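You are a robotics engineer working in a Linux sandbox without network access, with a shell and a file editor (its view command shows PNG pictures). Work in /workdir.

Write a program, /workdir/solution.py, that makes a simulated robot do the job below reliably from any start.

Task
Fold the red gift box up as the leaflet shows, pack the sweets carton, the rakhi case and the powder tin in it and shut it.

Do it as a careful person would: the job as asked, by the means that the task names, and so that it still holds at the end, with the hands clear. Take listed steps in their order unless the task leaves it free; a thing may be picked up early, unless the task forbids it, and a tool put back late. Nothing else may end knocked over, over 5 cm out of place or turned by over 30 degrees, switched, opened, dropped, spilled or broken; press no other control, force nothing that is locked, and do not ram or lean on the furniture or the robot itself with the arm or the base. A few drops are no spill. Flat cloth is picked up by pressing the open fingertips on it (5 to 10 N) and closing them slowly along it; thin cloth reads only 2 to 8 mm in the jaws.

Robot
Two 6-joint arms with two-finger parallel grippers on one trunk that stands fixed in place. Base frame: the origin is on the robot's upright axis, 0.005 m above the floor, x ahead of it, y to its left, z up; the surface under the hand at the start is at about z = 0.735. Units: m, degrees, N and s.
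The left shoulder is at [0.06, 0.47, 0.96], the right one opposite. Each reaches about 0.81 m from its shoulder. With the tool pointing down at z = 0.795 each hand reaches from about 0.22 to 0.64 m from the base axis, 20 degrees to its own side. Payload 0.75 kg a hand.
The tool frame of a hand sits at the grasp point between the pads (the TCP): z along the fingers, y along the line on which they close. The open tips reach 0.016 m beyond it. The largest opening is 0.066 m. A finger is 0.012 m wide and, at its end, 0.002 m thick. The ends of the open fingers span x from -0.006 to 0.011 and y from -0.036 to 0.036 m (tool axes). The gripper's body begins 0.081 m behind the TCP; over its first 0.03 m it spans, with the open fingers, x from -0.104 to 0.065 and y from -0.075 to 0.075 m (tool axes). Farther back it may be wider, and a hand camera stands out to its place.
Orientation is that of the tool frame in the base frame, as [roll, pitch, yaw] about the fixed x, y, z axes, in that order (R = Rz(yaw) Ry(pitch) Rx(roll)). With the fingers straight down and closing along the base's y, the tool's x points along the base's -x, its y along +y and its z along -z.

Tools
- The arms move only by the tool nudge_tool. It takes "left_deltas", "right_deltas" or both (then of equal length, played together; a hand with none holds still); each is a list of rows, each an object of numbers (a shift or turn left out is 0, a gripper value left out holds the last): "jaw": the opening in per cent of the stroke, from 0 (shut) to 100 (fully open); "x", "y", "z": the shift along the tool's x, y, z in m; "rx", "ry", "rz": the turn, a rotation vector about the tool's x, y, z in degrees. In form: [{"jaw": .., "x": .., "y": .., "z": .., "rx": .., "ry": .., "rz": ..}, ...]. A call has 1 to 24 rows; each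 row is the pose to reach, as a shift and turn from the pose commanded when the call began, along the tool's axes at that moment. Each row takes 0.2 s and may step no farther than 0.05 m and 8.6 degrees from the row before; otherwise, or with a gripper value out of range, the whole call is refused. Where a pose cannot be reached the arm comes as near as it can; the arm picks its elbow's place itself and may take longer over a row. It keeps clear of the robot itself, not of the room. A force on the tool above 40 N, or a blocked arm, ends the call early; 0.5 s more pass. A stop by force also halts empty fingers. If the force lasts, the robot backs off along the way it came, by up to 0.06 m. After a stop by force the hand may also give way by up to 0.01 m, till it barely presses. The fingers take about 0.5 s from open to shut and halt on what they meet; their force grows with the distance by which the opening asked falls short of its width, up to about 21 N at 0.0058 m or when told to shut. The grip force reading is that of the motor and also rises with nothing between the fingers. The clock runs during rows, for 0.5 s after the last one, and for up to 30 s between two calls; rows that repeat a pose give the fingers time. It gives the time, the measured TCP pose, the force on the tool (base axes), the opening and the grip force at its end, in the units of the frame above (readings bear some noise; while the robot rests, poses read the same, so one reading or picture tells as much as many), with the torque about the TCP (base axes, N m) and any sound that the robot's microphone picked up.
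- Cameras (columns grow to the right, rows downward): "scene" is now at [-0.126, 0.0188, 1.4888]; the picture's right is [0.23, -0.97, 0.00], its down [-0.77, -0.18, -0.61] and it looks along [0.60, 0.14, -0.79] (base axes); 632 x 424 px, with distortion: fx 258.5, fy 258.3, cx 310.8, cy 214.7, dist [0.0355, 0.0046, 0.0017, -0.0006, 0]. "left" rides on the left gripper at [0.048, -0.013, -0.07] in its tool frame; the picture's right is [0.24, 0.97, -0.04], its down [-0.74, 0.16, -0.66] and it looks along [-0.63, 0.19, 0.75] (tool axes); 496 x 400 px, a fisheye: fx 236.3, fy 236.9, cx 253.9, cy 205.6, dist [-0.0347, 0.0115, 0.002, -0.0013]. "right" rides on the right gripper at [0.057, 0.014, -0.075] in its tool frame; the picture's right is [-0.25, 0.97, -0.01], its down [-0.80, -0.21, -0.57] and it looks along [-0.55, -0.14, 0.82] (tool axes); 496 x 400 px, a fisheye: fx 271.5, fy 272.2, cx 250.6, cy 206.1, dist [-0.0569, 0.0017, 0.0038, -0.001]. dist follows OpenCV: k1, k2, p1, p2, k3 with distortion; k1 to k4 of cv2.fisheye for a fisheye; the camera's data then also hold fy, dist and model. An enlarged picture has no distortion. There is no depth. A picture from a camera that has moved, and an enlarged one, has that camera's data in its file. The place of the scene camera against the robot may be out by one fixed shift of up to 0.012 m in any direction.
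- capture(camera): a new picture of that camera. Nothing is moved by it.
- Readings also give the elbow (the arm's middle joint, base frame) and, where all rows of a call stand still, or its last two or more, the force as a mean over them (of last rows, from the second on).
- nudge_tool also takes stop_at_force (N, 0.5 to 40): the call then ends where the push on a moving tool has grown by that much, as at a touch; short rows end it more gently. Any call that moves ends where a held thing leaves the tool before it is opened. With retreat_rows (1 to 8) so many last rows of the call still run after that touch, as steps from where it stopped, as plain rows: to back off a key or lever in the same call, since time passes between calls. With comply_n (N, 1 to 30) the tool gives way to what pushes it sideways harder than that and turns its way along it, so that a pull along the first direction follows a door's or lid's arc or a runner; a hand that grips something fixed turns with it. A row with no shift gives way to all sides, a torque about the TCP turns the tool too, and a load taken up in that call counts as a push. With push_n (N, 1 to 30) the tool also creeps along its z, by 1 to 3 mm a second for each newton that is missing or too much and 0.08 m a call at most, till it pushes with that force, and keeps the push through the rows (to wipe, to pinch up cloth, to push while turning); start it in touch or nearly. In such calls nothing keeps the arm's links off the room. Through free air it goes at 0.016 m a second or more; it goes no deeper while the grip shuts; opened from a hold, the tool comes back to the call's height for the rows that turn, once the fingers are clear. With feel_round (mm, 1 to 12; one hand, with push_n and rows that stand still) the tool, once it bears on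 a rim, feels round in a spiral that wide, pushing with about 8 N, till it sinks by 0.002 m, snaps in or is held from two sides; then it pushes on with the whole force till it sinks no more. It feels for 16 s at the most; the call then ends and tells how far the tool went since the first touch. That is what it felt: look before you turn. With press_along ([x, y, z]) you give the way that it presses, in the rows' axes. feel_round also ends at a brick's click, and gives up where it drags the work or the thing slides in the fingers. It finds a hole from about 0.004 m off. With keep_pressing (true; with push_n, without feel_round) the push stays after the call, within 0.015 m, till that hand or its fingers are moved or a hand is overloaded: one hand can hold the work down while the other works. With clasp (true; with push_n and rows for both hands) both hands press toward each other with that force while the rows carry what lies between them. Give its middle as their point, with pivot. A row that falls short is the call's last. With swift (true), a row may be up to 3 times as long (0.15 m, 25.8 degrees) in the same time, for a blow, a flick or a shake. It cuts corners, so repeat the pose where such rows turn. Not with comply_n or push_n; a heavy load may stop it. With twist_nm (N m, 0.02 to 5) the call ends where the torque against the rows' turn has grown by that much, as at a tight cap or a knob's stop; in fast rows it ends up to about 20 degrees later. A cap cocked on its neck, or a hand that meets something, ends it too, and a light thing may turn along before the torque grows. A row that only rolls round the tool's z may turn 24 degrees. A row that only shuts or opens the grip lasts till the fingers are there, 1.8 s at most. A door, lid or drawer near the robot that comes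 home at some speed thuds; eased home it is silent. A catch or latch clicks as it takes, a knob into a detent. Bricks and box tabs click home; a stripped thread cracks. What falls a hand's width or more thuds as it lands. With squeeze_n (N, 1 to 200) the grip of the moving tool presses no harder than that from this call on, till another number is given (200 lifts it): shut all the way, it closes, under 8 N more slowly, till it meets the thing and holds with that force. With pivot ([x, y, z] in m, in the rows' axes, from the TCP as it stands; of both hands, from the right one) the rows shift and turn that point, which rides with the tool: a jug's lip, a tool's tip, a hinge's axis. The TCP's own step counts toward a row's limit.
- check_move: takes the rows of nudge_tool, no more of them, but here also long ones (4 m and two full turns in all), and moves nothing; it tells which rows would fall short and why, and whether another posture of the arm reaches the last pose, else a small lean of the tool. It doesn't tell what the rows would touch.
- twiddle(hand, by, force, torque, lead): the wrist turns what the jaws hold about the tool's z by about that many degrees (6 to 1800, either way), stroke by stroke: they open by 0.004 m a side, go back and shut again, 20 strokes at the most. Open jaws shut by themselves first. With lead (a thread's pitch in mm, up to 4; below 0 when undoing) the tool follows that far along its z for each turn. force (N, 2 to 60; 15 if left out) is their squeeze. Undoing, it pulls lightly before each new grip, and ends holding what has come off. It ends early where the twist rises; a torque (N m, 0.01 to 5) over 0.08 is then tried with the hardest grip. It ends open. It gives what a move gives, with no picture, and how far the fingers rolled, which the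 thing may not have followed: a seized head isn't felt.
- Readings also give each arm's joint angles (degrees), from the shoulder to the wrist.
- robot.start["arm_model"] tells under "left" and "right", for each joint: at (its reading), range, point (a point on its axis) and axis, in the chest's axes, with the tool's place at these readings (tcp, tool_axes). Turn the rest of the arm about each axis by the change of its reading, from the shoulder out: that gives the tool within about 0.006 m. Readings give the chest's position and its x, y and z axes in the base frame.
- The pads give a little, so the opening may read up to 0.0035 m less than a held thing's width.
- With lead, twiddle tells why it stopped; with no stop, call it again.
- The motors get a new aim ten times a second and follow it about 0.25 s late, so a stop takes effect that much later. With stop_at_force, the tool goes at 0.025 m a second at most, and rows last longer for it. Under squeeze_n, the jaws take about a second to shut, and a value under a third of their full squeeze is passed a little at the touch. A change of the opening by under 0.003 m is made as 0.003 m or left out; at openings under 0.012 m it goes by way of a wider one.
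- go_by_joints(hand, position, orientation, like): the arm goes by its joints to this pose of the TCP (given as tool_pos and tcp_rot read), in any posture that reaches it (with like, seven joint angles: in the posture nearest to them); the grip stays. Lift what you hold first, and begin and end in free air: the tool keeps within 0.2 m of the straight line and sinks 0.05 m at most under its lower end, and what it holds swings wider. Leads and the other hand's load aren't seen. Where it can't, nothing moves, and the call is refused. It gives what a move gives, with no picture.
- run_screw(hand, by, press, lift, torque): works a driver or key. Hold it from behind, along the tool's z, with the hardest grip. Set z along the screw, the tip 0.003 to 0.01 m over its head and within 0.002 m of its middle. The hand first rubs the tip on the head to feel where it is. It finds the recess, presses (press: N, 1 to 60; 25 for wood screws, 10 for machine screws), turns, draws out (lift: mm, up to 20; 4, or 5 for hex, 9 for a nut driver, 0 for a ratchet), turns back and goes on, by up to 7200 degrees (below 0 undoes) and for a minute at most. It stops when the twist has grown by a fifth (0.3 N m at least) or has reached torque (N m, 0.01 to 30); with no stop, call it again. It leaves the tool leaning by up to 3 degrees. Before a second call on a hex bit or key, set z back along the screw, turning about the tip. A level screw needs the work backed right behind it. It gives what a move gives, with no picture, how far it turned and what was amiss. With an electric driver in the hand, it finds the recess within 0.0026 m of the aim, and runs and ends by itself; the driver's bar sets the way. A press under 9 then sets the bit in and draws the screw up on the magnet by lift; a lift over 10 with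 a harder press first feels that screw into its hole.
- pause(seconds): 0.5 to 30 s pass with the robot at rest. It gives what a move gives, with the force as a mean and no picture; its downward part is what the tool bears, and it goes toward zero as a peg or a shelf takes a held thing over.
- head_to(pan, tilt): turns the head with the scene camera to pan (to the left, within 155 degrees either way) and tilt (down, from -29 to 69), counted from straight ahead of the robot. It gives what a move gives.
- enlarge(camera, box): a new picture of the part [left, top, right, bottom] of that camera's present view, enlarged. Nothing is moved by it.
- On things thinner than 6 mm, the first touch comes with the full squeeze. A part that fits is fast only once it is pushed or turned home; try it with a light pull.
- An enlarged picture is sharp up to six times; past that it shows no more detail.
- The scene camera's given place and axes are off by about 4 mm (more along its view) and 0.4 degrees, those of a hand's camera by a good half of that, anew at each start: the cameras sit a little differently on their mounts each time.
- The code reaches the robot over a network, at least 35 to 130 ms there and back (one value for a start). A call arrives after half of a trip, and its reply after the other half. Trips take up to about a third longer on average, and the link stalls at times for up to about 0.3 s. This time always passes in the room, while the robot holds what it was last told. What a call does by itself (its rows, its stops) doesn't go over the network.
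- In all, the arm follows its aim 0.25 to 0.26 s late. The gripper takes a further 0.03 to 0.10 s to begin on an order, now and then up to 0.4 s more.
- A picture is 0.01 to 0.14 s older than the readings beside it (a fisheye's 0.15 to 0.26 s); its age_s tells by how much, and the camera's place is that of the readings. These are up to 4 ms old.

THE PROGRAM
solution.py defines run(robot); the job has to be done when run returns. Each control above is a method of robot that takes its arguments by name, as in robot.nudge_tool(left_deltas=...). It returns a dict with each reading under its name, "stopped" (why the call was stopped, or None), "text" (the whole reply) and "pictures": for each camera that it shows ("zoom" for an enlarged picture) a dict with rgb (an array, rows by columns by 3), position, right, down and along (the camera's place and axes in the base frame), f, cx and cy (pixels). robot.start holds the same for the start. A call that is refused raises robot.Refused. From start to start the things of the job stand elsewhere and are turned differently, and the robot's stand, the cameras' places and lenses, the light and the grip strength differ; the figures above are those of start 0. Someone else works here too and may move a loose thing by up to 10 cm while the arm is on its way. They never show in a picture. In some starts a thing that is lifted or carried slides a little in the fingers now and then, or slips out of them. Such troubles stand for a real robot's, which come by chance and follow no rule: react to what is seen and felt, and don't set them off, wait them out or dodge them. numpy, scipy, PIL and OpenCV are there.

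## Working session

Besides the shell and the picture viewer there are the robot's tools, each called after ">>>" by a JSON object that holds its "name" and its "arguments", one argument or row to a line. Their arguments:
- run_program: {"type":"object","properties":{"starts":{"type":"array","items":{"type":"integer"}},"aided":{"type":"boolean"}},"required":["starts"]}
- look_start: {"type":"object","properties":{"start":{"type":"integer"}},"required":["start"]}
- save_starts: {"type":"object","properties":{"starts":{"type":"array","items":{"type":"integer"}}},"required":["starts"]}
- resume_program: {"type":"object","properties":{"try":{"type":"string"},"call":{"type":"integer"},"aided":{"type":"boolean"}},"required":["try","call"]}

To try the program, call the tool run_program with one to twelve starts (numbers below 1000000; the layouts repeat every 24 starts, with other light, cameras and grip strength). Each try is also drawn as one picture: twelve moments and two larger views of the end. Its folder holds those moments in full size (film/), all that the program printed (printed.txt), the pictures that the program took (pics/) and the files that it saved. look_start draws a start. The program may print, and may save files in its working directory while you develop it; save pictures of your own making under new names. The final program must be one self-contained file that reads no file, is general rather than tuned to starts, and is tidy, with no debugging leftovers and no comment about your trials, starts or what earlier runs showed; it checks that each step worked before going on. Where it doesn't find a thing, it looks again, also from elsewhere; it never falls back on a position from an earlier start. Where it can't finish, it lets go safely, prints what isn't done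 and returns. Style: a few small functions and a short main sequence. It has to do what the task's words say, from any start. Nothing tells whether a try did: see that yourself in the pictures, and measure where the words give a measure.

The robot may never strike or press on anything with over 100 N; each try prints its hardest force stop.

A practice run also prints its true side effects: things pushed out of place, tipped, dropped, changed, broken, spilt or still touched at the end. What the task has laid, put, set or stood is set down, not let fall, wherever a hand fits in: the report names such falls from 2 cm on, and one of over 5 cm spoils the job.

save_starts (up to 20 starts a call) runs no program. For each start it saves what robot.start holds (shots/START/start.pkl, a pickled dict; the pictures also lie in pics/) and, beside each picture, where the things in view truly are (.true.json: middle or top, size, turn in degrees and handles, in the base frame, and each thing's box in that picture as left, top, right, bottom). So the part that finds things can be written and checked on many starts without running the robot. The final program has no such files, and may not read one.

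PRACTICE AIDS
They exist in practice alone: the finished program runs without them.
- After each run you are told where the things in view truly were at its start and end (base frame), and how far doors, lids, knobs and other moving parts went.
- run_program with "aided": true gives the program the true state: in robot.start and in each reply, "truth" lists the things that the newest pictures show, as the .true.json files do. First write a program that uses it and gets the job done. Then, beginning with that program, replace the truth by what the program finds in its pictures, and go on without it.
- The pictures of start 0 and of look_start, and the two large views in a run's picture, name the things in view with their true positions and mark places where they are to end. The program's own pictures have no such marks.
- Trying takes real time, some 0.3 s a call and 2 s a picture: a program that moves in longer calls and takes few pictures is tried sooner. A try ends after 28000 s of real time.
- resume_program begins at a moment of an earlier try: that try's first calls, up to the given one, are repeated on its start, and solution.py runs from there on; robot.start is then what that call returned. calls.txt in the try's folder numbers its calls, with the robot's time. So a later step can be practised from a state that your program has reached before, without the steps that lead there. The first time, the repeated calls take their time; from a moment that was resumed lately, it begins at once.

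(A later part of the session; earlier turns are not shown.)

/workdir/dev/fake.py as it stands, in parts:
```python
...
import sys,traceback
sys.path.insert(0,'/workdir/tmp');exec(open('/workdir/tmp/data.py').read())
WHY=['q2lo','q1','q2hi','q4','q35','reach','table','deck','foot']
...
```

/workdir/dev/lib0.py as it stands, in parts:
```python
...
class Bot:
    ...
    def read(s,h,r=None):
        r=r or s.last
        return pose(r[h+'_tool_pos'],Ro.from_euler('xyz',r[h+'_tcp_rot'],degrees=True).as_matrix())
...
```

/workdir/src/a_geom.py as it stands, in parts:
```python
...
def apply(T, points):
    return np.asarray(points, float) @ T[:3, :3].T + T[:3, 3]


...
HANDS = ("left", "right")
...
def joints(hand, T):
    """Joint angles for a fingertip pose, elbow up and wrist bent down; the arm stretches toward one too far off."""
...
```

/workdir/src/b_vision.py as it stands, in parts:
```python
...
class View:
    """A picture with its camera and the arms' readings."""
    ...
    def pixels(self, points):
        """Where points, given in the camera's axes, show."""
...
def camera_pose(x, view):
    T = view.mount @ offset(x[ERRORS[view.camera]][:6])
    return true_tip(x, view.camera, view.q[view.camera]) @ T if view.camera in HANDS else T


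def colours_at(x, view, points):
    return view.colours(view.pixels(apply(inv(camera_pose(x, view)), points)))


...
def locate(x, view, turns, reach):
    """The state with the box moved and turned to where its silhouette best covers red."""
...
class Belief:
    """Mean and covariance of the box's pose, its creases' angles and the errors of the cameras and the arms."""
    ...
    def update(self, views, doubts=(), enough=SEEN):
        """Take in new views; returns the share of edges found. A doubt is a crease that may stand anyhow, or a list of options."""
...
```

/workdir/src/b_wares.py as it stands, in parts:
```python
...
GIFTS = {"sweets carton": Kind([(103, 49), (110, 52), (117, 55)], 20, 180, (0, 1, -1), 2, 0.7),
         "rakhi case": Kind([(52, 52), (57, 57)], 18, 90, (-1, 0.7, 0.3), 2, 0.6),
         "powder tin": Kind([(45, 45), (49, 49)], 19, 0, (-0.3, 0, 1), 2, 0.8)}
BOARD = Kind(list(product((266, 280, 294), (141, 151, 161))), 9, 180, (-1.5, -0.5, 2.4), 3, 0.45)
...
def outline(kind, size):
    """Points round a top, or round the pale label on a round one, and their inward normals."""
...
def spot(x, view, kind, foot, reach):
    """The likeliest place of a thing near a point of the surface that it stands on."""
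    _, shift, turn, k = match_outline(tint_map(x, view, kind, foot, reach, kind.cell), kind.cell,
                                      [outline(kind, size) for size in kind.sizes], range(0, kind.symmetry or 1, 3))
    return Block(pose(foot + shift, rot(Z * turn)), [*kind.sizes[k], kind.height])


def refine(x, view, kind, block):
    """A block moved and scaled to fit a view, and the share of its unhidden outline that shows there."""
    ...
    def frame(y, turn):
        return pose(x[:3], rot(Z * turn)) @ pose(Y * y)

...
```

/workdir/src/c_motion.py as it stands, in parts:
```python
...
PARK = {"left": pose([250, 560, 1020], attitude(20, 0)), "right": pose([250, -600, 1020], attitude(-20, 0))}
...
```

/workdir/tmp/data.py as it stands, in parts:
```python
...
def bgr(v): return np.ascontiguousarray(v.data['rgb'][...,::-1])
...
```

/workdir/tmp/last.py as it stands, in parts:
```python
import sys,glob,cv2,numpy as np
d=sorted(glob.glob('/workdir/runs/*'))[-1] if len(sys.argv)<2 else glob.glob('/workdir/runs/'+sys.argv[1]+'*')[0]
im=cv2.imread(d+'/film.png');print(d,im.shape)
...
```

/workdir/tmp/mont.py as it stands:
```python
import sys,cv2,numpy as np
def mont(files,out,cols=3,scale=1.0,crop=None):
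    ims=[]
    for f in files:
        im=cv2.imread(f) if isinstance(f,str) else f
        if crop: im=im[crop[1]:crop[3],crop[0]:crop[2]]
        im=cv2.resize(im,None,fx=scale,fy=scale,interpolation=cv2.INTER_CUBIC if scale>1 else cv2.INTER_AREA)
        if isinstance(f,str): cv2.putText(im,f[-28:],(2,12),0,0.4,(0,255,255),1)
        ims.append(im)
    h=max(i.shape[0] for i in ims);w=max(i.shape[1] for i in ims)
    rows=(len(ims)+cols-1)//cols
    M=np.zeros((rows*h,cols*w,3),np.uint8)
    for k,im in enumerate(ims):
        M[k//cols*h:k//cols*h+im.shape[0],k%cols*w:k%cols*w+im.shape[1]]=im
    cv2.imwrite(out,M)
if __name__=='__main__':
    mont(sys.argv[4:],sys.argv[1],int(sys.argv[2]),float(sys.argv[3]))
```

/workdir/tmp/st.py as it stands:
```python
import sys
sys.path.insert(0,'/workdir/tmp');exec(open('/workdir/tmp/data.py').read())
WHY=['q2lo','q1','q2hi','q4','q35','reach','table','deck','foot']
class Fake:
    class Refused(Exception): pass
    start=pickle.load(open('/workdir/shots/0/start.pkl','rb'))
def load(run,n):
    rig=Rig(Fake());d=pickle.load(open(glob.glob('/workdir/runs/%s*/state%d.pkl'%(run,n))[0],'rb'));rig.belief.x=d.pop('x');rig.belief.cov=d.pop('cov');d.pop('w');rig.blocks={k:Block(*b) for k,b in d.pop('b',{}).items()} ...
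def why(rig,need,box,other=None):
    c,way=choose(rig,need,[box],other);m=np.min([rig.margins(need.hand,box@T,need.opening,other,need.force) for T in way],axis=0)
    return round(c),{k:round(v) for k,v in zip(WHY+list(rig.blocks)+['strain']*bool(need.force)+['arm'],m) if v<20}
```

>>> {"name": "run_program", "arguments": {
  "starts": [245,246,248,249,259,260]
}}

```text
start 245: the program ran to its end; ended at 1342 s after 694 calls; force stops 0; side effects: none; picture: runs/093_start245/film.png
truly, at the start (base frame, m): red gift box middle [0.456, -0.101, 0.742], turned -160.0 degrees; sweets carton middle [0.316, 0.284, 0.759], turned 86.0 degrees; red gift box inside top [0.457, -0.102, 0.743], turned -160.0 degrees; rakhi case middle [0.424, 0.261, 0.758], turned 84.0 degrees; powder tin middle [0.492, 0.231, 0.759], turned 166.0 degrees; red gift box right front ear middle [0.312, -0.046, 0.742], turned to -0.0 degrees (shut 90.0, open 0.0); red gift box right side middle [0.346, -0.141, 0.742], turned to -0.0 degrees (shut 90.0, open 0.0); red gift box front wall middle [0.421, -0.006, 0.742], turned to -0.0 degrees (shut 90.0, open 0.0); red gift box wall top middle [0.412, 0.02, 0.742], turned to -0.0 degrees (shut 90.0, open 0.0); red gift box inner wall middle [0.402, 0.046, 0.742], turned to -0.0 degrees (shut 90.0, open 0.0); red gift box right back ear middle [0.381, -0.235, 0.742], turned to 0.0 degrees (shut 90.0, open 0.0); red gift box back wall middle [0.491, -0.195, 0.742], turned to -0.0 degrees (shut 90.0, open 0.0); small project board middle [0.418, 0.271, 0.745], turned 81.0 degrees; red gift box left front ear middle [0.531, 0.035, 0.742], turned to -0.0 degrees (shut 90.0, open 0.0); red gift box left side middle [0.566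, -0.061, 0.742], turned to -0.0 degrees (shut 90.0, open 0.0); red gift box right lid wing middle [0.425, -0.327, 0.742], turned to 0.0 degrees (shut 90.0, open 0.0)
truly, at the end (base frame, m): red gift box middle [0.435, -0.235, 0.742], turned 173.0 degrees; sweets carton middle [0.437, -0.27, 0.753], turned 173.0 degrees; red gift box inside top [0.435, -0.236, 0.743], turned 173.0 degrees; rakhi case middle [0.409, -0.202, 0.752], turned 83.0 degrees; powder tin middle [0.475, -0.209, 0.752], turned -109.0 degrees; red gift box right back ear middle [0.364, -0.299, 0.768], turned to 89.5 degrees (shut 90.0, open 0.0); red gift box back wall middle [0.426, -0.31, 0.768], turned to 87.7 degrees (shut 90.0, open 0.0); small project board middle [0.418, 0.271, 0.745], turned 81.0 degrees
truly, parts that move: red gift box right front ear turns from 90 (shut) to 0 (open) degrees: -0 at the start, -10.7 to 142.4 on the way, 89.6 at the end; red gift box right side turns from 90 (shut) to 0 (open) degrees: -0 at the start, -0 to 142.9 on the way, 89.8 at the end; red gift box front wall turns from 90 (shut) to 0 (open) degrees: -0 at the start, -2.5 to 90.7 on the way, 89.5 at the end; red gift box wall top turns from 90 (shut) to 0 (open) degrees: -0 at the start, -4.2 to 96.5 on the way, 95.1 at the end; red gift box inner wall turns from 90 (shut) to 0 (open) degrees: -0 at the start, -0.2 to 125.8 on the way, 84 at the end; red gift box right back ear turns from 90 (shut) to 0 (open) degrees: 0 at the start, -10.7 to 143.2 on the way, 89.5 at the end; red gift box back wall turns from 90 (shut) to 0 (open) degrees: -0 at the start, -2.1 to 87.7 on the way, 87.7 at the end; red gift box left front ear turns from 90 (shut) to 0 (open) degrees: -0 at the start, -11.1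 to 140.8 on the way, 89.6 at the end
The box is folded, packed and shut.

start 246: the program ran to its end; ended at 1474 s after 798 calls; force stops 0; side effects: none; picture: runs/093_start246/film.png
truly, at the start (base frame, m): red gift box middle [0.384, -0.212, 0.733], turned 138.0 degrees; sweets carton middle [0.593, 0.073, 0.751], turned 70.0 degrees; red gift box inside top [0.383, -0.212, 0.734], turned 138.0 degrees; rakhi case middle [0.523, 0.11, 0.751], turned -126.0 degrees; powder tin middle [0.441, 0.155, 0.751], turned -73.0 degrees; red gift box right side middle [0.296, -0.134, 0.733], turned to 0.0 degrees (shut 90.0, open 0.0); red gift box right front ear middle [0.364, -0.058, 0.733], turned to -0.0 degrees (shut 90.0, open 0.0); red gift box right back ear middle [0.23, -0.209, 0.733], turned to 0.0 degrees (shut 90.0, open 0.0); red gift box front wall middle [0.451, -0.136, 0.733], turned to -0.0 degrees (shut 90.0, open 0.0); small project board middle [0.512, 0.127, 0.737], turned -116.0 degrees; red gift box back wall middle [0.317, -0.287, 0.733], turned to -0.0 degrees (shut 90.0, open 0.0); red gift box wall top middle [0.47, -0.115, 0.733], turned to -0.0 degrees (shut 90.0, open 0.0); red gift box inner wall middle [0.488, -0.094, 0.733], turned to -0.0 degrees (shut 90.0, open 0.0); red gift box left side middle [0.471, -0.29, 0.733], turned to -0.0 degrees (shut 90.0, open 0.0); red gift box right lid wing middle [0.169, -0.29, 0.733], turned to 0.0 degrees (shut 90.0, open 0.0); red gift box left front ear middle [0.538, -0.214, 0.733], turned to -0.0 degrees (shut 90.0, open 0.0)
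truly, at the end (base frame, m): red gift box middle [0.356, -0.265, 0.733], turned 178.0 degrees; sweets carton middle [0.356, -0.302, 0.744], turned -3.0 degrees; red gift box inside top [0.356, -0.266, 0.734], turned 178.0 degrees; rakhi case middle [0.328, -0.241, 0.744], turned -2.0 degrees; powder tin middle [0.394, -0.241, 0.744], turned 14.0 degrees; red gift box right back ear middle [0.29, -0.334, 0.759], turned to 89.5 degrees (shut 90.0, open 0.0); red gift box back wall middle [0.353, -0.34, 0.759], turned to 87.7 degrees (shut 90.0, open 0.0); red gift box left back ear middle [0.417, -0.339, 0.759], turned to 89.5 degrees (shut 90.0, open 0.0); red gift box lid middle [0.356, -0.27, 0.785], turned to 92.3 degrees (shut 90.0, open 0.0); red gift box right lid wing middle [0.268, -0.263, 0.765], turned to 88.0 degrees (shut 90.0, open 0.0); red gift box right side middle [0.265, -0.261, 0.759], turned to 89.3 degrees (shut 90.0, open 0.0)
truly, parts that move: red gift box right side turns from 90 (shut) to 0 (open) degrees: 0 at the start, 0 to 143.9 on the way, 89.3 at the end; red gift box right front ear turns from 90 (shut) to 0 (open) degrees: -0 at the start, -12.6 to 142.7 on the way, 89.6 at the end; red gift box right back ear turns from 90 (shut) to 0 (open) degrees: 0 at the start, -12.6 to 142.9 on the way, 89.5 at the end; red gift box front wall turns from 90 (shut) to 0 (open) degrees: -0 at the start, -1.9 to 90.6 on the way, 89.5 at the end; red gift box back wall turns from 90 (shut) to 0 (open) degrees: -0 at the start, -2.3 to 87.7 on the way, 87.7 at the end; red gift box wall top turns from 90 (shut) to 0 (open) degrees: -0 at the start, -4.1 to 93 on the way, 91.7 at the end; red gift box inner wall turns from 90 (shut) to 0 (open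) degrees: -0 at the start, -0.4 to 126.1 on the way, 87.5 at the end; red gift box left side turns from 90 (shut) to 0 (open) degrees: -0 at the start, -0 to 141.8 on the way, 89.3 at the end
The box is folded, packed and shut.

start 248: the program ran to its end; ended at 343 s after 231 calls; force stops 0; side effects: none; picture: runs/093_start248/film.png
truly, at the start (base frame, m): red gift box middle [0.395, -0.198, 0.748], turned 165.0 degrees; sweets carton middle [0.522, 0.153, 0.766], turned 173.0 degrees; red gift box inside top [0.394, -0.199, 0.749], turned 165.0 degrees; rakhi case middle [0.484, 0.073, 0.766], turned 62.0 degrees; powder tin middle [0.455, 0.012, 0.767], turned 75.0 degrees; red gift box back wall middle [0.369, -0.296, 0.748], turned to 0.0 degrees (shut 90.0, open 0.0); red gift box left back ear middle [0.483, -0.324, 0.748], turned to 0.0 degrees (shut 90.0, open 0.0); red gift box left side middle [0.508, -0.227, 0.748], turned to 0.0 degrees (shut 90.0, open 0.0); red gift box right back ear middle [0.257, -0.266, 0.748], turned to 0.0 degrees (shut 90.0, open 0.0); red gift box right side middle [0.281, -0.169, 0.748], turned to -0.0 degrees (shut 90.0, open 0.0); red gift box lid middle [0.345, -0.389, 0.748], turned to -0.1 degrees (shut 90.0, open 0.0); red gift box front wall middle [0.42, -0.101, 0.748], turned to -0.0 degrees (shut 90.0, open 0.0); red gift box wall top middle [0.427, -0.073, 0.748], turned to -0.0 degrees (shut 90.0, open 0.0); red gift box left lid wing middle [0.448, -0.42, 0.748], turned to 0.0 degrees (shut 90.0, open 0.0); red gift box right lid wing middle [0.24, -0.366, 0.748], turned to -0.0 degrees (shut 90.0, open 0.0); red gift box left front ear middle [0.533, -0.129, 0.748], turned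 to -0.0 degrees (shut 90.0, open 0.0)
truly, at the end (base frame, m): red gift box middle [0.395, -0.198, 0.748], turned 165.0 degrees; sweets carton middle [0.522, 0.153, 0.766], turned 173.0 degrees; red gift box inside top [0.394, -0.199, 0.749], turned 165.0 degrees; rakhi case middle [0.484, 0.073, 0.766], turned 62.0 degrees; powder tin middle [0.455, 0.012, 0.767], turned 75.0 degrees; red gift box lid flap middle [0.322, -0.479, 0.748], turned to 0.0 degrees (shut 90.0, open 0.0); red gift box lid middle [0.345, -0.389, 0.748], turned to -0.1 degrees (shut 90.0, open 0.0); red gift box right lid wing middle [0.24, -0.366, 0.748], turned to -0.0 degrees (shut 90.0, open 0.0); red gift box left lid wing middle [0.448, -0.42, 0.748], turned to 0.0 degrees (shut 90.0, open 0.0); red gift box back wall middle [0.369, -0.296, 0.748], turned to 0.0 degrees (shut 90.0, open 0.0); red gift box right back ear middle [0.257, -0.266, 0.748], turned to 0.0 degrees (shut 90.0, open 0.0)
truly, parts that move: red gift box back wall turns from 90 (shut) to 0 (open) degrees: 0 at the start, 0 to 0 on the way, 0 at the end; red gift box left back ear turns from 90 (shut) to 0 (open) degrees: 0 at the start, 0 to 0 on the way, 0 at the end; red gift box left side turns from 90 (shut) to 0 (open) degrees: 0 at the start, 0 to 0 on the way, 0 at the end; red gift box right back ear turns from 90 (shut) to 0 (open) degrees: 0 at the start, 0 to 0 on the way, 0 at the end; red gift box right side turns from 90 (shut) to 0 (open) degrees: -0 at the start, -0 to -0 on the way, -0 at the end; red gift box lid turns from 90 (shut) to 0 (open) degrees: -0.1 at the start, -0.1 to -0.1 on the way, -0.1 at the end; red gift box front wall turns from 90 (shut) to 0 (open) degrees: -0 at the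 start, -0 to -0 on the way, -0 at the end; red gift box wall top turns from 90 (shut) to 0 (open) degrees: -0 at the start, -0 to -0 on the way, -0 at the end
Stopped because the board under the gifts isn't in sight. Not done: find the box and the gifts; raise the sides; bring the box between the hands; turn the front ears in; raise and lock the front wall; turn the back ears in; raise the back wall and crease the lid; pack the gifts; shut the lid

start 249: the program ran to its end; ended at 325 s after 231 calls; force stops 0; side effects: none; picture: runs/093_start249/film.png
truly, at the start (base frame, m): red gift box middle [0.404, -0.358, 0.746], turned 167.0 degrees; sweets carton middle [0.528, 0.078, 0.764], turned 127.0 degrees; red gift box inside top [0.404, -0.359, 0.747], turned 167.0 degrees; rakhi case middle [0.475, 0.009, 0.763], turned -14.0 degrees; powder tin middle [0.44, -0.053, 0.764], turned -19.0 degrees; red gift box back wall middle [0.382, -0.456, 0.746], turned to -0.0 degrees (shut 90.0, open 0.0); red gift box left side middle [0.518, -0.383, 0.746], turned to -0.0 degrees (shut 90.0, open 0.0); red gift box front wall middle [0.426, -0.259, 0.746], turned to -0.0 degrees (shut 90.0, open 0.0); red gift box wall top middle [0.432, -0.232, 0.746], turned to -0.0 degrees (shut 90.0, open 0.0); red gift box right side middle [0.29, -0.332, 0.746], turned to -0.0 degrees (shut 90.0, open 0.0); red gift box left back ear middle [0.496, -0.48, 0.746], turned to 0.0 degrees (shut 90.0, open 0.0); red gift box left front ear middle [0.54, -0.284, 0.746], turned to -0.0 degrees (shut 90.0, open 0.0); red gift box inner wall middle [0.438, -0.204, 0.746], turned to -0.0 degrees (shut 90.0, open 0.0); red gift box right back ear middle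 [0.268, -0.43, 0.746], turned to 0.0 degrees (shut 90.0, open 0.0); red gift box right front ear middle [0.312, -0.233, 0.746], turned to -0.0 degrees (shut 90.0, open 0.0); gift box leaflet middle [0.709, -0.349, 0.877], turned -104.0 degrees
truly, at the end (base frame, m): red gift box middle [0.404, -0.358, 0.746], turned 167.0 degrees; sweets carton middle [0.528, 0.078, 0.764], turned 127.0 degrees; red gift box inside top [0.404, -0.359, 0.747], turned 167.0 degrees; rakhi case middle [0.475, 0.009, 0.763], turned -14.0 degrees; powder tin middle [0.44, -0.053, 0.764], turned -19.0 degrees; red gift box right lid wing middle [0.255, -0.531, 0.746], turned to 0.0 degrees (shut 90.0, open 0.0); red gift box lid flap middle [0.341, -0.641, 0.746], turned to 0.0 degrees (shut 90.0, open 0.0); red gift box lid middle [0.361, -0.551, 0.746], turned to 0.0 degrees (shut 90.0, open 0.0); red gift box right back ear middle [0.268, -0.43, 0.746], turned to 0.0 degrees (shut 90.0, open 0.0); red gift box back wall middle [0.382, -0.456, 0.746], turned to -0.0 degrees (shut 90.0, open 0.0); red gift box left lid wing middle [0.465, -0.577, 0.746], turned to 0.0 degrees (shut 90.0, open 0.0); red gift box left back ear middle [0.496, -0.48, 0.746], turned to 0.0 degrees (shut 90.0, open 0.0); red gift box right side middle [0.29, -0.332, 0.746], turned to -0.0 degrees (shut 90.0, open 0.0); red gift box left side middle [0.518, -0.383, 0.746], turned to -0.0 degrees (shut 90.0, open 0.0)
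truly, parts that move: red gift box back wall turns from 90 (shut) to 0 (open) degrees: -0 at the start, -0 to -0 on the way, -0 at the end; red gift box left side turns from 90 (shut) to 0 (open) degrees: -0 at the start, -0 to -0 on the way, -0 at the end; red gift box front wall turns from 90 (shut) to 0 (open) degrees: -0 at the start, -0 to -0 on the way, -0 at the end; red gift box wall top turns from 90 (shut) to 0 (open) degrees: -0 at the start, -0 to -0 on the way, -0 at the end; red gift box right side turns from 90 (shut) to 0 (open) degrees: -0 at the start, -0 to -0 on the way, -0 at the end; red gift box left back ear turns from 90 (shut) to 0 (open) degrees: 0 at the start, 0 to 0 on the way, 0 at the end; red gift box left front ear turns from 90 (shut) to 0 (open) degrees: -0 at the start, -0 to -0 on the way, -0 at the end; red gift box inner wall turns from 90 (shut) to 0 (open) degrees: -0 at the start, -0 to -0 on the way, -0 at the end
Stopped because the board under the gifts isn't in sight. Not done: find the box and the gifts; raise the sides; bring the box between the hands; turn the front ears in; raise and lock the front wall; turn the back ears in; raise the back wall and crease the lid; pack the gifts; shut the lid

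start 259: the program ran to its end; ended at 1165 s after 654 calls; force stops 0; side effects: none; picture: runs/093_start259/film.png
truly, at the start (base frame, m): red gift box middle [0.348, -0.155, 0.739], turned 149.0 degrees; sweets carton middle [0.504, 0.157, 0.756], turned -102.0 degrees; red gift box inside top [0.348, -0.156, 0.74], turned 149.0 degrees; rakhi case middle [0.424, 0.15, 0.756], turned 0.0 degrees; powder tin middle [0.334, 0.166, 0.756], turned -145.0 degrees; red gift box front wall middle [0.401, -0.069, 0.739], turned to -0.0 degrees (shut 90.0, open 0.0); red gift box right side middle [0.249, -0.093, 0.739], turned to -0.0 degrees (shut 90.0, open 0.0); red gift box wall top middle [0.416, -0.045, 0.739], turned to -0.0 degrees (shut 90.0, open 0.0); red gift box right front ear middle [0.302, -0.007, 0.739], turned to -0.0 degrees (shut 90.0, open 0.0); red gift box back wall middle [0.296, -0.24, 0.739], turned to -0.0 degrees (shut 90.0, open 0.0); red gift box inner wall middle [0.431, -0.021, 0.739], turned to -0.0 degrees (shut 90.0, open 0.0); red gift box right back ear middle [0.197, -0.179, 0.739], turned to 0.0 degrees (shut 90.0, open 0.0); red gift box left side middle [0.448, -0.216, 0.739], turned to -0.0 degrees (shut 90.0, open 0.0); red gift box left front ear middle [0.501, -0.129, 0.739], turned to -0.0 degrees (shut 90.0, open 0.0); red gift box left back ear middle [0.396, -0.301, 0.739], turned to 0.0 degrees (shut 90.0, open 0.0); small project board middle [0.41, 0.162, 0.742], turned -99.0 degrees
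truly, at the end (base frame, m): red gift box middle [0.381, -0.184, 0.739], turned -174.0 degrees; sweets carton middle [0.384, -0.221, 0.749], turned -174.0 degrees; red gift box inside top [0.382, -0.186, 0.74], turned -174.0 degrees; rakhi case middle [0.347, -0.164, 0.749], turned -84.0 degrees; powder tin middle [0.413, -0.156, 0.749], turned 131.0 degrees; red gift box right back ear middle [0.326, -0.263, 0.765], turned to 89.5 degrees (shut 90.0, open 0.0)
truly, parts that move: red gift box front wall turns from 90 (shut) to 0 (open) degrees: -0 at the start, -1.3 to 90.7 on the way, 89.5 at the end; red gift box right side turns from 90 (shut) to 0 (open) degrees: -0 at the start, -0 to 143.1 on the way, 89.4 at the end; red gift box wall top turns from 90 (shut) to 0 (open) degrees: -0 at the start, -0.1 to 92.7 on the way, 91.3 at the end; red gift box right front ear turns from 90 (shut) to 0 (open) degrees: -0 at the start, -11.1 to 142 on the way, 89.6 at the end; red gift box back wall turns from 90 (shut) to 0 (open) degrees: -0 at the start, -2.2 to 90.5 on the way, 87.7 at the end; red gift box inner wall turns from 90 (shut) to 0 (open) degrees: -0 at the start, -4.1 to 128.2 on the way, 87.9 at the end; red gift box right back ear turns from 90 (shut) to 0 (open) degrees: 0 at the start, -11.1 to 143.5 on the way, 89.5 at the end; red gift box left side turns from 90 (shut) to 0 (open) degrees: -0 at the start, -0 to 142.1 on the way, 89.3 at the end
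The box is folded, packed and shut.

start 260: the program ran to its end; ended at 347 s after 231 calls; force stops 0; side effects: none; picture: runs/093_start260/film.png
truly, at the start (base frame, m): red gift box middle [0.384, 0.011, 0.738], turned -166.0 degrees; sweets carton middle [0.43, 0.368, 0.755], turned 118.0 degrees; red gift box inside top [0.384, 0.01, 0.739], turned -166.0 degrees; rakhi case middle [0.363, 0.305, 0.755], turned 52.0 degrees; powder tin middle [0.292, 0.283, 0.756], turned 152.0 degrees; red gift box right side middle [0.27, -0.018, 0.738], turned to -0.0 degrees (shut 90.0, open 0.0); red gift box right front ear middle [0.245, 0.08, 0.738], turned to -0.0 degrees (shut 90.0, open 0.0); red gift box front wall middle [0.358, 0.109, 0.738], turned to -0.0 degrees (shut 90.0, open 0.0); red gift box wall top middle [0.351, 0.136, 0.738], turned to -0.0 degrees (shut 90.0, open 0.0); red gift box right back ear middle [0.295, -0.115, 0.738], turned to 0.0 degrees (shut 90.0, open 0.0); red gift box inner wall middle [0.344, 0.163, 0.738], turned to -0.0 degrees (shut 90.0, open 0.0); red gift box back wall middle [0.409, -0.086, 0.738], turned to -0.0 degrees (shut 90.0, open 0.0); red gift box left side middle [0.497, 0.04, 0.738], turned to -0.0 degrees (shut 90.0, open 0.0); red gift box left front ear middle [0.471, 0.139, 0.738], turned to -0.0 degrees (shut 90.0, open 0.0); red gift box right lid wing middle [0.329, -0.211, 0.738], turned to 0.0 degrees (shut 90.0, open 0.0); red gift box left back ear middle [0.522, -0.056, 0.738], turned to 0.0 degrees (shut 90.0, open 0.0)
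truly, at the end (base frame, m): red gift box middle [0.384, 0.011, 0.738], turned -166.0 degrees; sweets carton middle [0.43, 0.368, 0.755], turned 118.0 degrees; red gift box inside top [0.384, 0.01, 0.739], turned -166.0 degrees; rakhi case middle [0.363, 0.305, 0.755], turned 52.0 degrees; powder tin middle [0.292, 0.283, 0.756], turned 152.0 degrees; small project board middle [0.349, 0.316, 0.742], turned -63.0 degrees
truly, parts that move: red gift box right side turns from 90 (shut) to 0 (open) degrees: -0 at the start, -0 to -0 on the way, -0 at the end; red gift box right front ear turns from 90 (shut) to 0 (open) degrees: -0 at the start, -0 to -0 on the way, -0 at the end; red gift box front wall turns from 90 (shut) to 0 (open) degrees: -0 at the start, -0 to -0 on the way, -0 at the end; red gift box wall top turns from 90 (shut) to 0 (open) degrees: -0 at the start, -0 to -0 on the way, -0 at the end; red gift box right back ear turns from 90 (shut) to 0 (open) degrees: 0 at the start, 0 to 0 on the way, 0 at the end; red gift box inner wall turns from 90 (shut) to 0 (open) degrees: -0 at the start, -0 to -0 on the way, -0 at the end; red gift box back wall turns from 90 (shut) to 0 (open) degrees: -0 at the start, -0 to -0 on the way, -0 at the end; red gift box left side turns from 90 (shut) to 0 (open) degrees: -0 at the start, -0 to -0 on the way, -0 at the end
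Stopped because the board under the gifts isn't in sight. Not done: find the box and the gifts; raise the sides; bring the box between the hands; turn the front ears in; raise and lock the front wall; turn the back ears in; raise the back wall and crease the lid; pack the gifts; shut the lid
```

```bash
cd /workdir; ls runs/093_start248/pics | grep png | head -24 | tr '\n' ' '; for s in 248 249 260; do ls runs/093_start$s/pics/03[23]_zoom.png; done; python3 tmp/mont.py tmp/m.png 3 0.65 runs/093_start2{48,49,60}/pics/033_zoom.png; diff runs/091_start32/solution.py solution.py | grep -v "^<" | head -40;  diff runs/091_start32/solution.py solution.py | head -60 | grep "^<"
```

```text
000_left.png 000_right.png 000_scene.png 005_scene.png 006_zoom.png 007_zoom.png 009_right.png 012_right.png 014_right.png 017_right.png 019_right.png 023_right.png 026_right.png 030_right.png 032_zoom.png 033_scene.png 034_zoom.png 035_scene.png 036_zoom.png 037_scene.png 038_zoom.png 039_zoom.png 043_scene.png 044_zoom.png runs/093_start248/pics/032_zoom.png
runs/093_start249/pics/033_zoom.png
runs/093_start260/pics/033_zoom.png
15a16
> from scipy.ndimage import map_coordinates
502d502
513,516c513,523
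---
> def map_points(centre, reach, cell):
>     steps = np.arange(-(reach // cell), reach // cell + 1) * cell
>     return centre + grid(steps, steps)
> 
> 
> def tint_map(x, view, kind, foot, reach, cell):
>     """A map of the measure by which a kind of top stands out, blank where the box hides it; a glossy top may also glare white."""
>     points = map_points(foot + Z * kind.height, reach + int(norm(kind.sizes[-1]) / 2), cell)
>     rgb, eye = colours_at(x, view, points), camera_pose(x, view)[:3, 3]
>     depth, _ = cast(panel_frames(pose(4 * Z) @ box_pose(x), dict(zip(CREASES, x[FOLDS]))), eye, (points - eye).reshape(-1, 3))
>     return np.where(depth.reshape(points.shape[:2]) < 1, np.nan, rgb @ kind.tint + 2 * np.maximum(rgb.min(-1) - 215, 0))
544,548d550
551,552c553
---
>     _, shift, turn, k = match_outline(tint_map(x, view, kind, foot, reach, kind.cell), kind.cell,
558c559
---
>     """A block moved and scaled to fit a view, and the share of its unhidden outline that shows there."""
559a561
>     tint = tint_map(x, view, kind, block.frame[:3, 3], 15, 1)
568c570,571
---
>         cells = apply(new.frame, rings) - block.frame[:3, 3] + len(tint) // 2
>         return map_coordinates(tint, np.moveaxis(cells, -1, 0)[:2], order=1, cval=np.nan)
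571c574
---
>         steps = [np.nan_to_num(np.subtract(*either_side(change, gap))) for gap in gaps]
579c582
---
>     return changed(change), (inside > np.maximum(outside + 10, -15)).mean() / max(np.isfinite(inside + outside).mean(), 0.7)
610a614
> 
908d911
1539,1540c1542,1543
---
< 
< def tint_at(x, view, kind, points):
<     """The measure by which a kind of top stands out; a glossy one may also glare white."""
<     rgb = colours_at(x, view, points)
<     return rgb @ kind.tint + 2 * np.maximum(rgb.min(-1) - 215, 0)
< def map_points(centre, reach, cell):
<     steps = np.arange(-(reach // cell), reach // cell + 1) * cell
<     return centre + grid(steps, steps)
< 
< 
<     points = map_points(foot + Z * kind.height, reach + int(norm(kind.sizes[-1]) / 2), kind.cell)
<     _, shift, turn, k = match_outline(tint_at(x, view, kind, points), kind.cell,
<     """A block moved and scaled to fit a view, and the share of its outline that shows there."""
<         return tint_at(x, view, kind, apply(new.frame, rings))
<         steps = [np.subtract(*either_side(change, gap)) for gap in gaps]
<     return changed(change), (inside > np.maximum(outside + 10, -25)).mean()
< 
< SLOTS = {"sweets carton": (0, -34, CARD), "rakhi case": (-30, 29, CARD), "powder tin": (36, 28, CARD)}
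< BEHIND_FLAP = 62[ WARN:0@0.010] global loadsave.cpp:275 findDecoder imread_('runs/093_start248/pics/033_zoom.png'): can't open/read file: check file path/integrity
Traceback (most recent call last):
  File "/workdir/tmp/mont.py", line 17, in <module>
    mont(sys.argv[4:],sys.argv[1],int(sys.argv[2]),float(sys.argv[3]))
    ~~~~^^^^^^^^^^^^^^^^^^^^^^^^^^^^^^^^^^^^^^^^^^^^^^^^^^^^^^^^^^^^^^
  File "/workdir/tmp/mont.py", line 7, in mont
    im=cv2.resize(im,None,fx=scale,fy=scale,interpolation=cv2.INTER_CUBIC if scale>1 else cv2.INTER_AREA)
cv2.error: OpenCV(4.12.0) /io/opencv/modules/imgproc/src/resize.cpp:4208: error: (-215:Assertion failed) !ssize.empty() in function 'resize'
```

```bash
cd /workdir && for s in 248 249 260; do ls runs/093_start$s/pics/ | grep png | sed -n 15,23p | tr '\n' ' '; echo; done; head -c 900 runs/093_start248/calls.txt; cat tmp/a8.py; cat tmp/data.py
```

```text
032_zoom.png 033_scene.png 034_zoom.png 035_scene.png 036_zoom.png 037_scene.png 038_zoom.png 039_zoom.png 043_scene.png 
031_zoom.png 032_scene.png 033_zoom.png 034_scene.png 035_zoom.png 036_scene.png 037_zoom.png 038_zoom.png 042_scene.png 
033_zoom.png 034_scene.png 035_zoom.png 036_scene.png 037_zoom.png 038_scene.png 039_zoom.png 040_zoom.png 044_scene.png 
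1 2.4 s go_by_joints
2 4.5 s go_by_joints
3 5.7 s head_to
4 5.8 s capture
5 6.0 s enlarge
6 6.6 s enlarge
7 10.4 s nudge_tool
8 10.5 s capture
9 14.4 s nudge_tool
10 14.4 s capture
11 17.7 s nudge_tool
12 17.8 s capture
13 21.3 s nudge_tool
14 21.3 s capture
15 24.7 s nudge_tool
16 24.7 s capture
17 28.7 s nudge_tool
18 30.9 s nudge_tool
19 30.9 s capture
20 34.9 s nudge_tool
21 35.0 s capture
22 38.8 s nudge_tool
23 41.2 s nudge_tool
24 41.2 s capture
25 44.9 s nudge_tool
26 45.0 s enlarge
27 45.1 s capture
28 48.0 s enlarge
29 48.4 s capture
30 49.6 s enlarge
31 49.8 s capture
32 50.1 s enlarge
33 50.2 s enlarge
34 52.2 s go_by_joints
35 53.0 s go_by_joints
36 54.0 s head_to
37 54.1 s capture
38 54.3 s enlarge
39 55.0 s enlarge
40 58.9 s nudge_tool
41 58.9 s capture
42 62.8 s nudge_tool
43 62.9 s capture
44 66.2 s nudge_tool
45 66.2 s capture
46 69.7 s nudge_tool
47 69.8 s capture
48 7exec(open('/workdir/tmp/st.py').read())
for run in sorted(glob.glob('/workdir/runs/08[36]*')+glob.glob('/workdir/runs/09*')):
    run=os.path.basename(run);L=[l.split() for l in open('/workdir/runs/%s/log.txt'%run) if ' found' in l and ' r [' in l]
    if not L: continue
    n=int(L[-1][1]);v=lv(run,n);name='rakhi case';k=GIFTS[name];B=box_pose(v.x)
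    if 'red gift box' not in v.truth: continue
    bl,s=refine(v.x,v,k,spot(v.x,v,k,apply(B,SLOTS[name]),40));F=inv(B)@bl.frame
    tb,t=v.truth['red gift box'],v.truth[name];TB=pose(1000*np.array(tb['centre']),rot(Z*(tb['yaw']+180)));G=inv(TB)@pose(1000*np.array(t['centre']),rot(Z*t['yaw']));sz=1000*np.array(t['size'])
    print(run,F[:2,3],G[:2,3],bl.size[0].round(1),sz,'foremost %.1f true %.1f'%(apply(F,outline(k,bl.size)[0])[:,1].max(),apply(G,outline(k,sz)[0])[:,1].max()))
import glob,os
os.chdir('/workdir/tmp')
exec(''.join(open(f).read() for f in sorted(glob.glob('/workdir/src/*.py'))))
import pickle,time,sys
from mont import mont
np.set_printoptions(precision=1,suppress=True,linewidth=200)
log=print
def lv(run,n):
    d=pickle.load(open(glob.glob('/workdir/runs/%s/v%03d.pkl'%(run,n))[0],'rb'));d['data']['rgb']=cv2.imdecode(d['data']['rgb'],1)
    v=View(d['camera'],d['data'],d['q'],d['openings']);v.truth={t['name']:t for t in d['truth']};v.x=d['x'];v.cov=d['cov'].astype(float);v.n=n;return v
def allv(run): return [lv(run,int(os.path.basename(f)[1:-4])) for f in sorted(glob.glob('/workdir/runs/%s/v*.pkl'%run))]
RUNS={s:'%s_start%d'%('050' if s in(0,9) else '051',s) for s in range(12)}|{19:'086_start19',20:'089_start20'}
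def bgr(v): return np.ascontiguousarray(v.data['rgb'][...,::-1])
def overlay(x,v):
    im=bgr(v);i,px,n,o=visible_edges(x,v)
    for p,k in zip(px,o): cv2.circle(im,(int(round(p[0])),int(round(p[1]))),1,(255,0,0) if k else (0,255,0),-1)
    return im
import json
def TRUE(s):
    T={}
    for f in glob.glob('/workdir/shots/%d/pics/*.true.json'%s): T.update({t['name']:t for t in json.load(open(f))['things']})
    return T
```

```bash
cd /workdir && cat > tmp/sv.py <<'EOF'
exec(open('/workdir/tmp/data.py').read())
from PIL import Image
Q={h:joints(h,PARK[h]) for h in HANDS}
def pv(f):
    p=json.load(open(f[:-3]+'json'));p['rgb']=np.array(Image.open(f).convert('RGB'))
    return View('scene',p,Q,{h:66 for h in HANDS})
def files(d):
    F=sorted(glob.glob(d+'/pics/0[0-5]?_*.png'));k=[f.split('_')[-1][0] for f in F];s=''.join(k)
    i=s.find('szszszz');j=s.find('sz',3)
    return None if i<0 else dict(wide=F[j],over=F[j+1],gifts=F[i+1:i+6:2],board=F[i+6])
def prep(d):
    f=files(d)
    if not f: return None
    b=Belief();b.x=locate(b.x,pv(f['wide']),range(-180,180,4),500);s=b.update([pv(f['over'])])
    return f|dict(x=b.x,share=s)
def surveys():
    import multiprocessing as mp
    C=pickle.load(open('sv.pkl','rb')) if os.path.exists('sv.pkl') else {}
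    D={int(d.split('start')[1]):d for d in sorted(glob.glob('/workdir/runs/*')) if d[14:17]>='052' and files(d)}
    new=[s for s in D if s not in C]
    with mp.Pool(4) as p: C.update(zip(new,p.map(prep,[D[s] for s in new])))
    pickle.dump(C,open('sv.pkl','wb'));return dict(sorted(C.items()))
EOF
cat > tmp/b1.py <<'EOF'
exec(open('/workdir/tmp/sv.py').read())
ims=[]
for s,f in surveys().items():
    x=f['x'];w=pv(f['wide']);B={};sh=[]
    for (n,k),g in zip(GIFTS.items(),f['gifts']):
        p=spot(x,w,k,np.array([450,0,x[2]+9]),450).frame[:3,3];v=pv(g);B[n],q=refine(x,v,k,spot(x,v,k,p,40));sh.append(q)
    m=np.mean([b.frame[:3,3] for b in B.values()],0)-9*Z;v=pv(f['board']);b,q=refine(x,v,BOARD,spot(x,v,BOARD,m,90))
    p,nn=outline(BOARD,b.size);c=[np.median(colours_at(x,v,apply(b.frame,p+9*Z+g*nn)[None])[0],0) for g in(4,-12)]
    print(s,'%.2f'%f['share'],np.array(sh)*100//1,'board %.2f'%q,b.size[:2].round(),c[0].round(),c[1].round(),round(c[0]@BOARD.tint),round(c[1]@BOARD.tint))
    if s in(248,249,260):
        im=bgr(v)
        for u in v.pixels(apply(inv(camera_pose(x,v))@b.frame,p[::3]+9*Z)): cv2.circle(im,tuple(np.int32(u.round())),1,(255,0,0),-1)
        ims.append(im)
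mont(ims,'m.png',3,0.65)
EOF
time python3 tmp/b1.py
```

```text
0 0.93 [100.  98. 100.] board 0.87 [265. 161.] [157. 143. 131.] [176. 143. 109.] 8 -73
1 0.91 [100.  96. 100.] board 0.38 [280. 141.] [110. 101.  86.] [152. 115.  85.] -9 -81
2 0.93 [100.  97. 100.] board 0.11 [286. 154.] [140. 126. 102.] [160. 138.  89.] -29 -96
3 0.93 [100.  97. 100.] board 1.00 [279. 140.] [113. 105. 102.] [143. 118. 101.] 23 -30
4 0.91 [100.  96. 100.] board 0.60 [296. 152.] [146. 125. 116.] [173. 140. 102.] -5 -86
5 0.93 [100.  95. 100.] board 0.91 [278. 140.] [123. 103. 100.] [180. 128. 108.] 4 -76
6 0.94 [100.  95. 100.] board 0.49 [267. 151.] [138. 115. 105.] [170. 137. 109.] -12 -62
7 0.93 [100.  96. 100.] board 0.47 [281. 151.] [126. 114.  99.] [136. 119.  87.] -7 -54
8 0.84 [100.  97. 100.] board 0.00 [277. 149.] [229. 206. 176.] [253. 193. 150.] -25 -117
9 0.93 [100.  96. 100.] board 0.06 [277. 159.] [107.  95.  58.] [156. 133.  84.] -69 -98
10 0.94 [100.  97. 100.] board 0.06 [278. 160.] [139. 122. 101.] [202. 169. 124.] -25 -90
11 0.94 [100.  97. 100.] board 0.99 [260. 147.] [133. 113. 108.] [145. 116.  95.] 4 -47
12 0.94 [100.  97. 100.] board 0.69 [267. 161.] [163. 143. 134.] [177. 132. 119.] 4 -46
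13 0.94 [100.  97. 100.] board 0.18 [264. 150.] [120. 109.  93.] [128. 107.  74.] -11 -66
14 0.93 [100.  97. 100.] board 0.79 [276. 158.] [168. 163. 143.] [161. 140. 117.] 9 -30
15 0.91 [100.  87. 100.] board 0.00 [280. 161.] [130. 106.  79.] [205. 163. 117.] -60 -107
16 0.93 [100.  96. 100.] board 0.64 [266. 151.] [145. 125. 116.] [162. 133. 106.] 0 -56
17 0.95 [100.  96. 100.] board 0.93 [283. 152.] [152. 138. 127.] [166. 141. 120.] 7 -32
18 0.93 [100.  96. 100.] board 0.09 [297. 163.] [129. 118.  99.] [123. 104.  67.] -15 -77
19 0.91 [100.  95. 100.] board 0.36 [293. 161.] [150. 134. 113.] [175. 138. 111.] -21 -63
20 0.94 [100.  97. 100.] board 0.00 [268. 163.] [128. 106.  75.] [132. 101.  64.] -64 -95
21 0.94 [100.  97. 100.] board 0.06 [284. 153.] [153. 135.  79.] [169. 138.  76.] -108 -141
22 0.88 [100.  96.  95.] board 0.00 [277. 140.] [114.  91.  84.] [166. 119.  88.] -16 -97
23 0.93 [100.  97. 100.] board 0.78 [266. 141.] [153. 149. 126.] [162. 146. 101.] -1 -73
29 0.94 [100.  97. 100.] board 1.00 [278. 140.] [169. 141. 144.] [191. 146. 142.] 21 -19
30 0.92 [100.  96. 100.] board 0.53 [282. 142.] [165. 152. 146.] [205. 178. 142.] 27 -56
32 0.84 [100.  94. 100.] board 0.97 [274. 148.] [157. 144. 138.] [158. 118. 107.] 23 -39
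33 0.94 [100.  95. 100.] board 0.58 [280. 151.] [117. 101.  96.] [135.  94.  77.] 3 -64
43 0.91 [100.  96. 100.] board 0.79 [266. 161.] [120. 116. 107.] [139. 122. 102.] 20 -24
44 0.94 [ 96.  97. 100.] board 0.56 [268. 162.] [110.  94.  75.] [141. 104.  72.] -32 -91
245 0.94 [100.  95. 100.] board 0.98 [278. 140.] [110. 122. 114.] [124. 126. 116.] 48 29
246 0.92 [100.  96. 100.] board 0.55 [282. 142.] [162. 153. 145.] [183. 155. 139.] 27 -19
248 0.85 [100.  89. 100.] board 0.42 [277. 149.] [122. 117. 100.] [137. 112.  76.] -1 -80
249 0.93 [100.  85. 100.] board 0.00 [280. 151.] [132. 111.  90.] [160. 129.  86.] -37 -98
259 0.91 [100.  97. 100.] board 0.79 [267. 161.] [125. 116. 114.] [145. 126. 100.] 29 -41
260 0.94 [100.  97. 100.] board 0.16 [268. 162.] [140. 108.  84.] [145. 109.  71.] -62 -101
real	4m29.115s
user	5m14.896s
sys	0m2.559s
```

>>> {"name": "save_starts", "arguments": {
  "starts": [1000,1001,1002,1003,1004,1005,1006,1007,1008,1009,1010,1011,1012,1013,1014,1015,1016,1017,1018,1019]
}}

```text
shots/1000: start.pkl, pics/000_scene.true.json, pics/000_right.true.json, pics/000_left.true.json
shots/1001: start.pkl, pics/000_scene.true.json, pics/000_right.true.json, pics/000_left.true.json
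shots/1002: start.pkl, pics/000_scene.true.json, pics/000_right.true.json, pics/000_left.true.json
shots/1003: start.pkl, pics/000_scene.true.json, pics/000_right.true.json, pics/000_left.true.json
shots/1004: start.pkl, pics/000_scene.true.json, pics/000_right.true.json, pics/000_left.true.json
shots/1005: start.pkl, pics/000_scene.true.json, pics/000_right.true.json, pics/000_left.true.json
shots/1006: start.pkl, pics/000_scene.true.json, pics/000_right.true.json, pics/000_left.true.json
shots/1007: start.pkl, pics/000_scene.true.json, pics/000_right.true.json, pics/000_left.true.json
shots/1008: start.pkl, pics/000_scene.true.json, pics/000_right.true.json, pics/000_left.true.json
shots/1009: start.pkl, pics/000_scene.true.json, pics/000_right.true.json, pics/000_left.true.json
shots/1010: start.pkl, pics/000_scene.true.json, pics/000_right.true.json, pics/000_left.true.json
shots/1011: start.pkl, pics/000_scene.true.json, pics/000_right.true.json, pics/000_left.true.json
shots/1012: start.pkl, pics/000_scene.true.json, pics/000_right.true.json, pics/000_left.true.json
shots/1013: start.pkl, pics/000_scene.true.json, pics/000_right.true.json, pics/000_left.true.json
shots/1014: start.pkl, pics/000_scene.true.json, pics/000_right.true.json, pics/000_left.true.json
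shots/1015: start.pkl, pics/000_scene.true.json, pics/000_right.true.json, pics/000_left.true.json
shots/1016: start.pkl, pics/000_scene.true.json, pics/000_right.true.json, pics/000_left.true.json
shots/1017: start.pkl, pics/000_scene.true.json, pics/000_right.true.json, pics/000_left.true.json
shots/1018: start.pkl, pics/000_scene.true.json, pics/000_right.true.json, pics/000_left.true.json
shots/1019: start.pkl, pics/000_scene.true.json, pics/000_right.true.json, pics/000_left.true.json
```

```bash
cd /workdir && nproc; ls shots | tr '\n' ' '; python3 -c "
import json;d=json.load(open('shots/0/pics/000_scene.true.json'));print([ (t['name']) for t in d['things']]);print([t for t in d['things'] if 'board' in t['name'] or 'tin' in t['name']])"
```

```text
2
0 1 10 1000 1001 1002 1003 1004 1005 1006 1007 1008 1009 1010 1011 1012 1013 1014 1015 1016 1017 1018 1019 11 2 3 4 5 6 7 8 9 ['red gift box', 'sweets carton', 'red gift box inside', 'rakhi case', 'powder tin', 'small project board', 'red gift box back wall', 'red gift box inner wall', 'red gift box lid', 'red gift box wall top', 'red gift box left back ear', 'red gift box right back ear', 'red gift box front wall', 'red gift box left side', 'red gift box left lid wing', 'red gift box right side']
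[{'name': 'powder tin', 'centre': [0.504, 0.105, 0.755], 'size': [0.046, 0.046, 0.018], 'yaw': 9.0, 'tilt': 1, 'foot_top_z': [0.745, 0.764], 'box': [324, 195, 336, 207]}, {'name': 'small project board', 'centre': [0.41, 0.135, 0.741], 'size': [0.162, 0.267, 0.01], 'yaw': 84.0, 'tilt': 1, 'foot_top_z': [0.735, 0.746], 'box': [280, 189, 348, 260]}]
```

View /workdir/tmp/m.png

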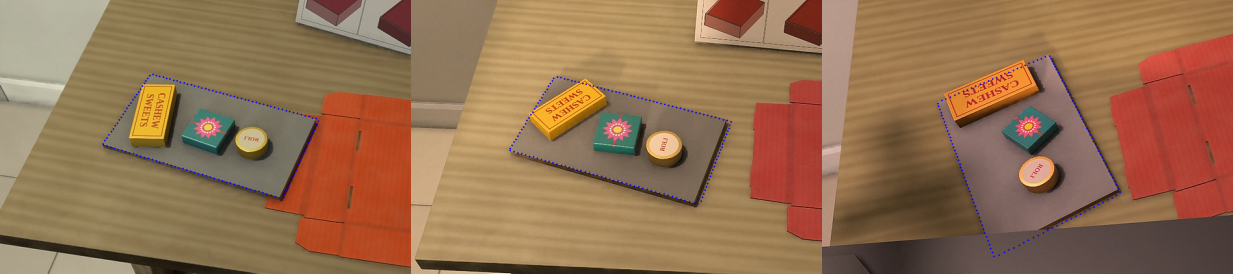

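>>> {"name": "save_starts", "arguments": {
  "starts": [1020,1021,1022,1023,1024,1025,1026,1027,1028,1029,1030,1031,1032,1033,1034,1035,1036,1037,1038,1039]
}}

```text
shots/1020: start.pkl, pics/000_scene.true.json, pics/000_right.true.json, pics/000_left.true.json
shots/1021: start.pkl, pics/000_scene.true.json, pics/000_right.true.json, pics/000_left.true.json
shots/1022: start.pkl, pics/000_scene.true.json, pics/000_right.true.json, pics/000_left.true.json
shots/1023: start.pkl, pics/000_scene.true.json, pics/000_right.true.json, pics/000_left.true.json
shots/1024: start.pkl, pics/000_scene.true.json, pics/000_right.true.json, pics/000_left.true.json
shots/1025: start.pkl, pics/000_scene.true.json, pics/000_right.true.json, pics/000_left.true.json
shots/1026: start.pkl, pics/000_scene.true.json, pics/000_right.true.json, pics/000_left.true.json
shots/1027: start.pkl, pics/000_scene.true.json, pics/000_right.true.json, pics/000_left.true.json
shots/1028: start.pkl, pics/000_scene.true.json, pics/000_right.true.json, pics/000_left.true.json
shots/1029: start.pkl, pics/000_scene.true.json, pics/000_right.true.json, pics/000_left.true.json
shots/1030: start.pkl, pics/000_scene.true.json, pics/000_right.true.json, pics/000_left.true.json
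shots/1031: start.pkl, pics/000_scene.true.json, pics/000_right.true.json, pics/000_left.true.json
shots/1032: start.pkl, pics/000_scene.true.json, pics/000_right.true.json, pics/000_left.true.json
shots/1033: start.pkl, pics/000_scene.true.json, pics/000_right.true.json, pics/000_left.true.json
shots/1034: start.pkl, pics/000_scene.true.json, pics/000_right.true.json, pics/000_left.true.json
shots/1035: start.pkl, pics/000_scene.true.json, pics/000_right.true.json, pics/000_left.true.json
shots/1036: start.pkl, pics/000_scene.true.json, pics/000_right.true.json, pics/000_left.true.json
shots/1037: start.pkl, pics/000_scene.true.json, pics/000_right.true.json, pics/000_left.true.json
shots/1038: start.pkl, pics/000_scene.true.json, pics/000_right.true.json, pics/000_left.true.json
shots/1039: start.pkl, pics/000_scene.true.json, pics/000_right.true.json, pics/000_left.true.json
```

>>> {"name": "save_starts", "arguments": {
  "starts": [1040,1041,1042,1043,1044,1045,1046,1047,1048,1049,1050,1051,1052,1053,1054,1055,1056,1057,1058,1059]
}}

```text
shots/1040: start.pkl, pics/000_scene.true.json, pics/000_right.true.json, pics/000_left.true.json
shots/1041: start.pkl, pics/000_scene.true.json, pics/000_right.true.json, pics/000_left.true.json
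shots/1042: start.pkl, pics/000_scene.true.json, pics/000_right.true.json, pics/000_left.true.json
shots/1043: start.pkl, pics/000_scene.true.json, pics/000_right.true.json, pics/000_left.true.json
shots/1044: start.pkl, pics/000_scene.true.json, pics/000_right.true.json, pics/000_left.true.json
shots/1045: start.pkl, pics/000_scene.true.json, pics/000_right.true.json, pics/000_left.true.json
shots/1046: start.pkl, pics/000_scene.true.json, pics/000_right.true.json, pics/000_left.true.json
shots/1047: start.pkl, pics/000_scene.true.json, pics/000_right.true.json, pics/000_left.true.json
shots/1048: start.pkl, pics/000_scene.true.json, pics/000_right.true.json, pics/000_left.true.json
shots/1049: start.pkl, pics/000_scene.true.json, pics/000_right.true.json, pics/000_left.true.json
shots/1050: start.pkl, pics/000_scene.true.json, pics/000_right.true.json, pics/000_left.true.json
shots/1051: start.pkl, pics/000_scene.true.json, pics/000_right.true.json, pics/000_left.true.json
shots/1052: start.pkl, pics/000_scene.true.json, pics/000_right.true.json, pics/000_left.true.json
shots/1053: start.pkl, pics/000_scene.true.json, pics/000_right.true.json, pics/000_left.true.json
shots/1054: start.pkl, pics/000_scene.true.json, pics/000_right.true.json, pics/000_left.true.json
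shots/1055: start.pkl, pics/000_scene.true.json, pics/000_right.true.json, pics/000_left.true.json
shots/1056: start.pkl, pics/000_scene.true.json, pics/000_right.true.json, pics/000_left.true.json
shots/1057: start.pkl, pics/000_scene.true.json, pics/000_right.true.json, pics/000_left.true.json
shots/1058: start.pkl, pics/000_scene.true.json, pics/000_right.true.json, pics/000_left.true.json
shots/1059: start.pkl, pics/000_scene.true.json, pics/000_right.true.json, pics/000_left.true.json
```

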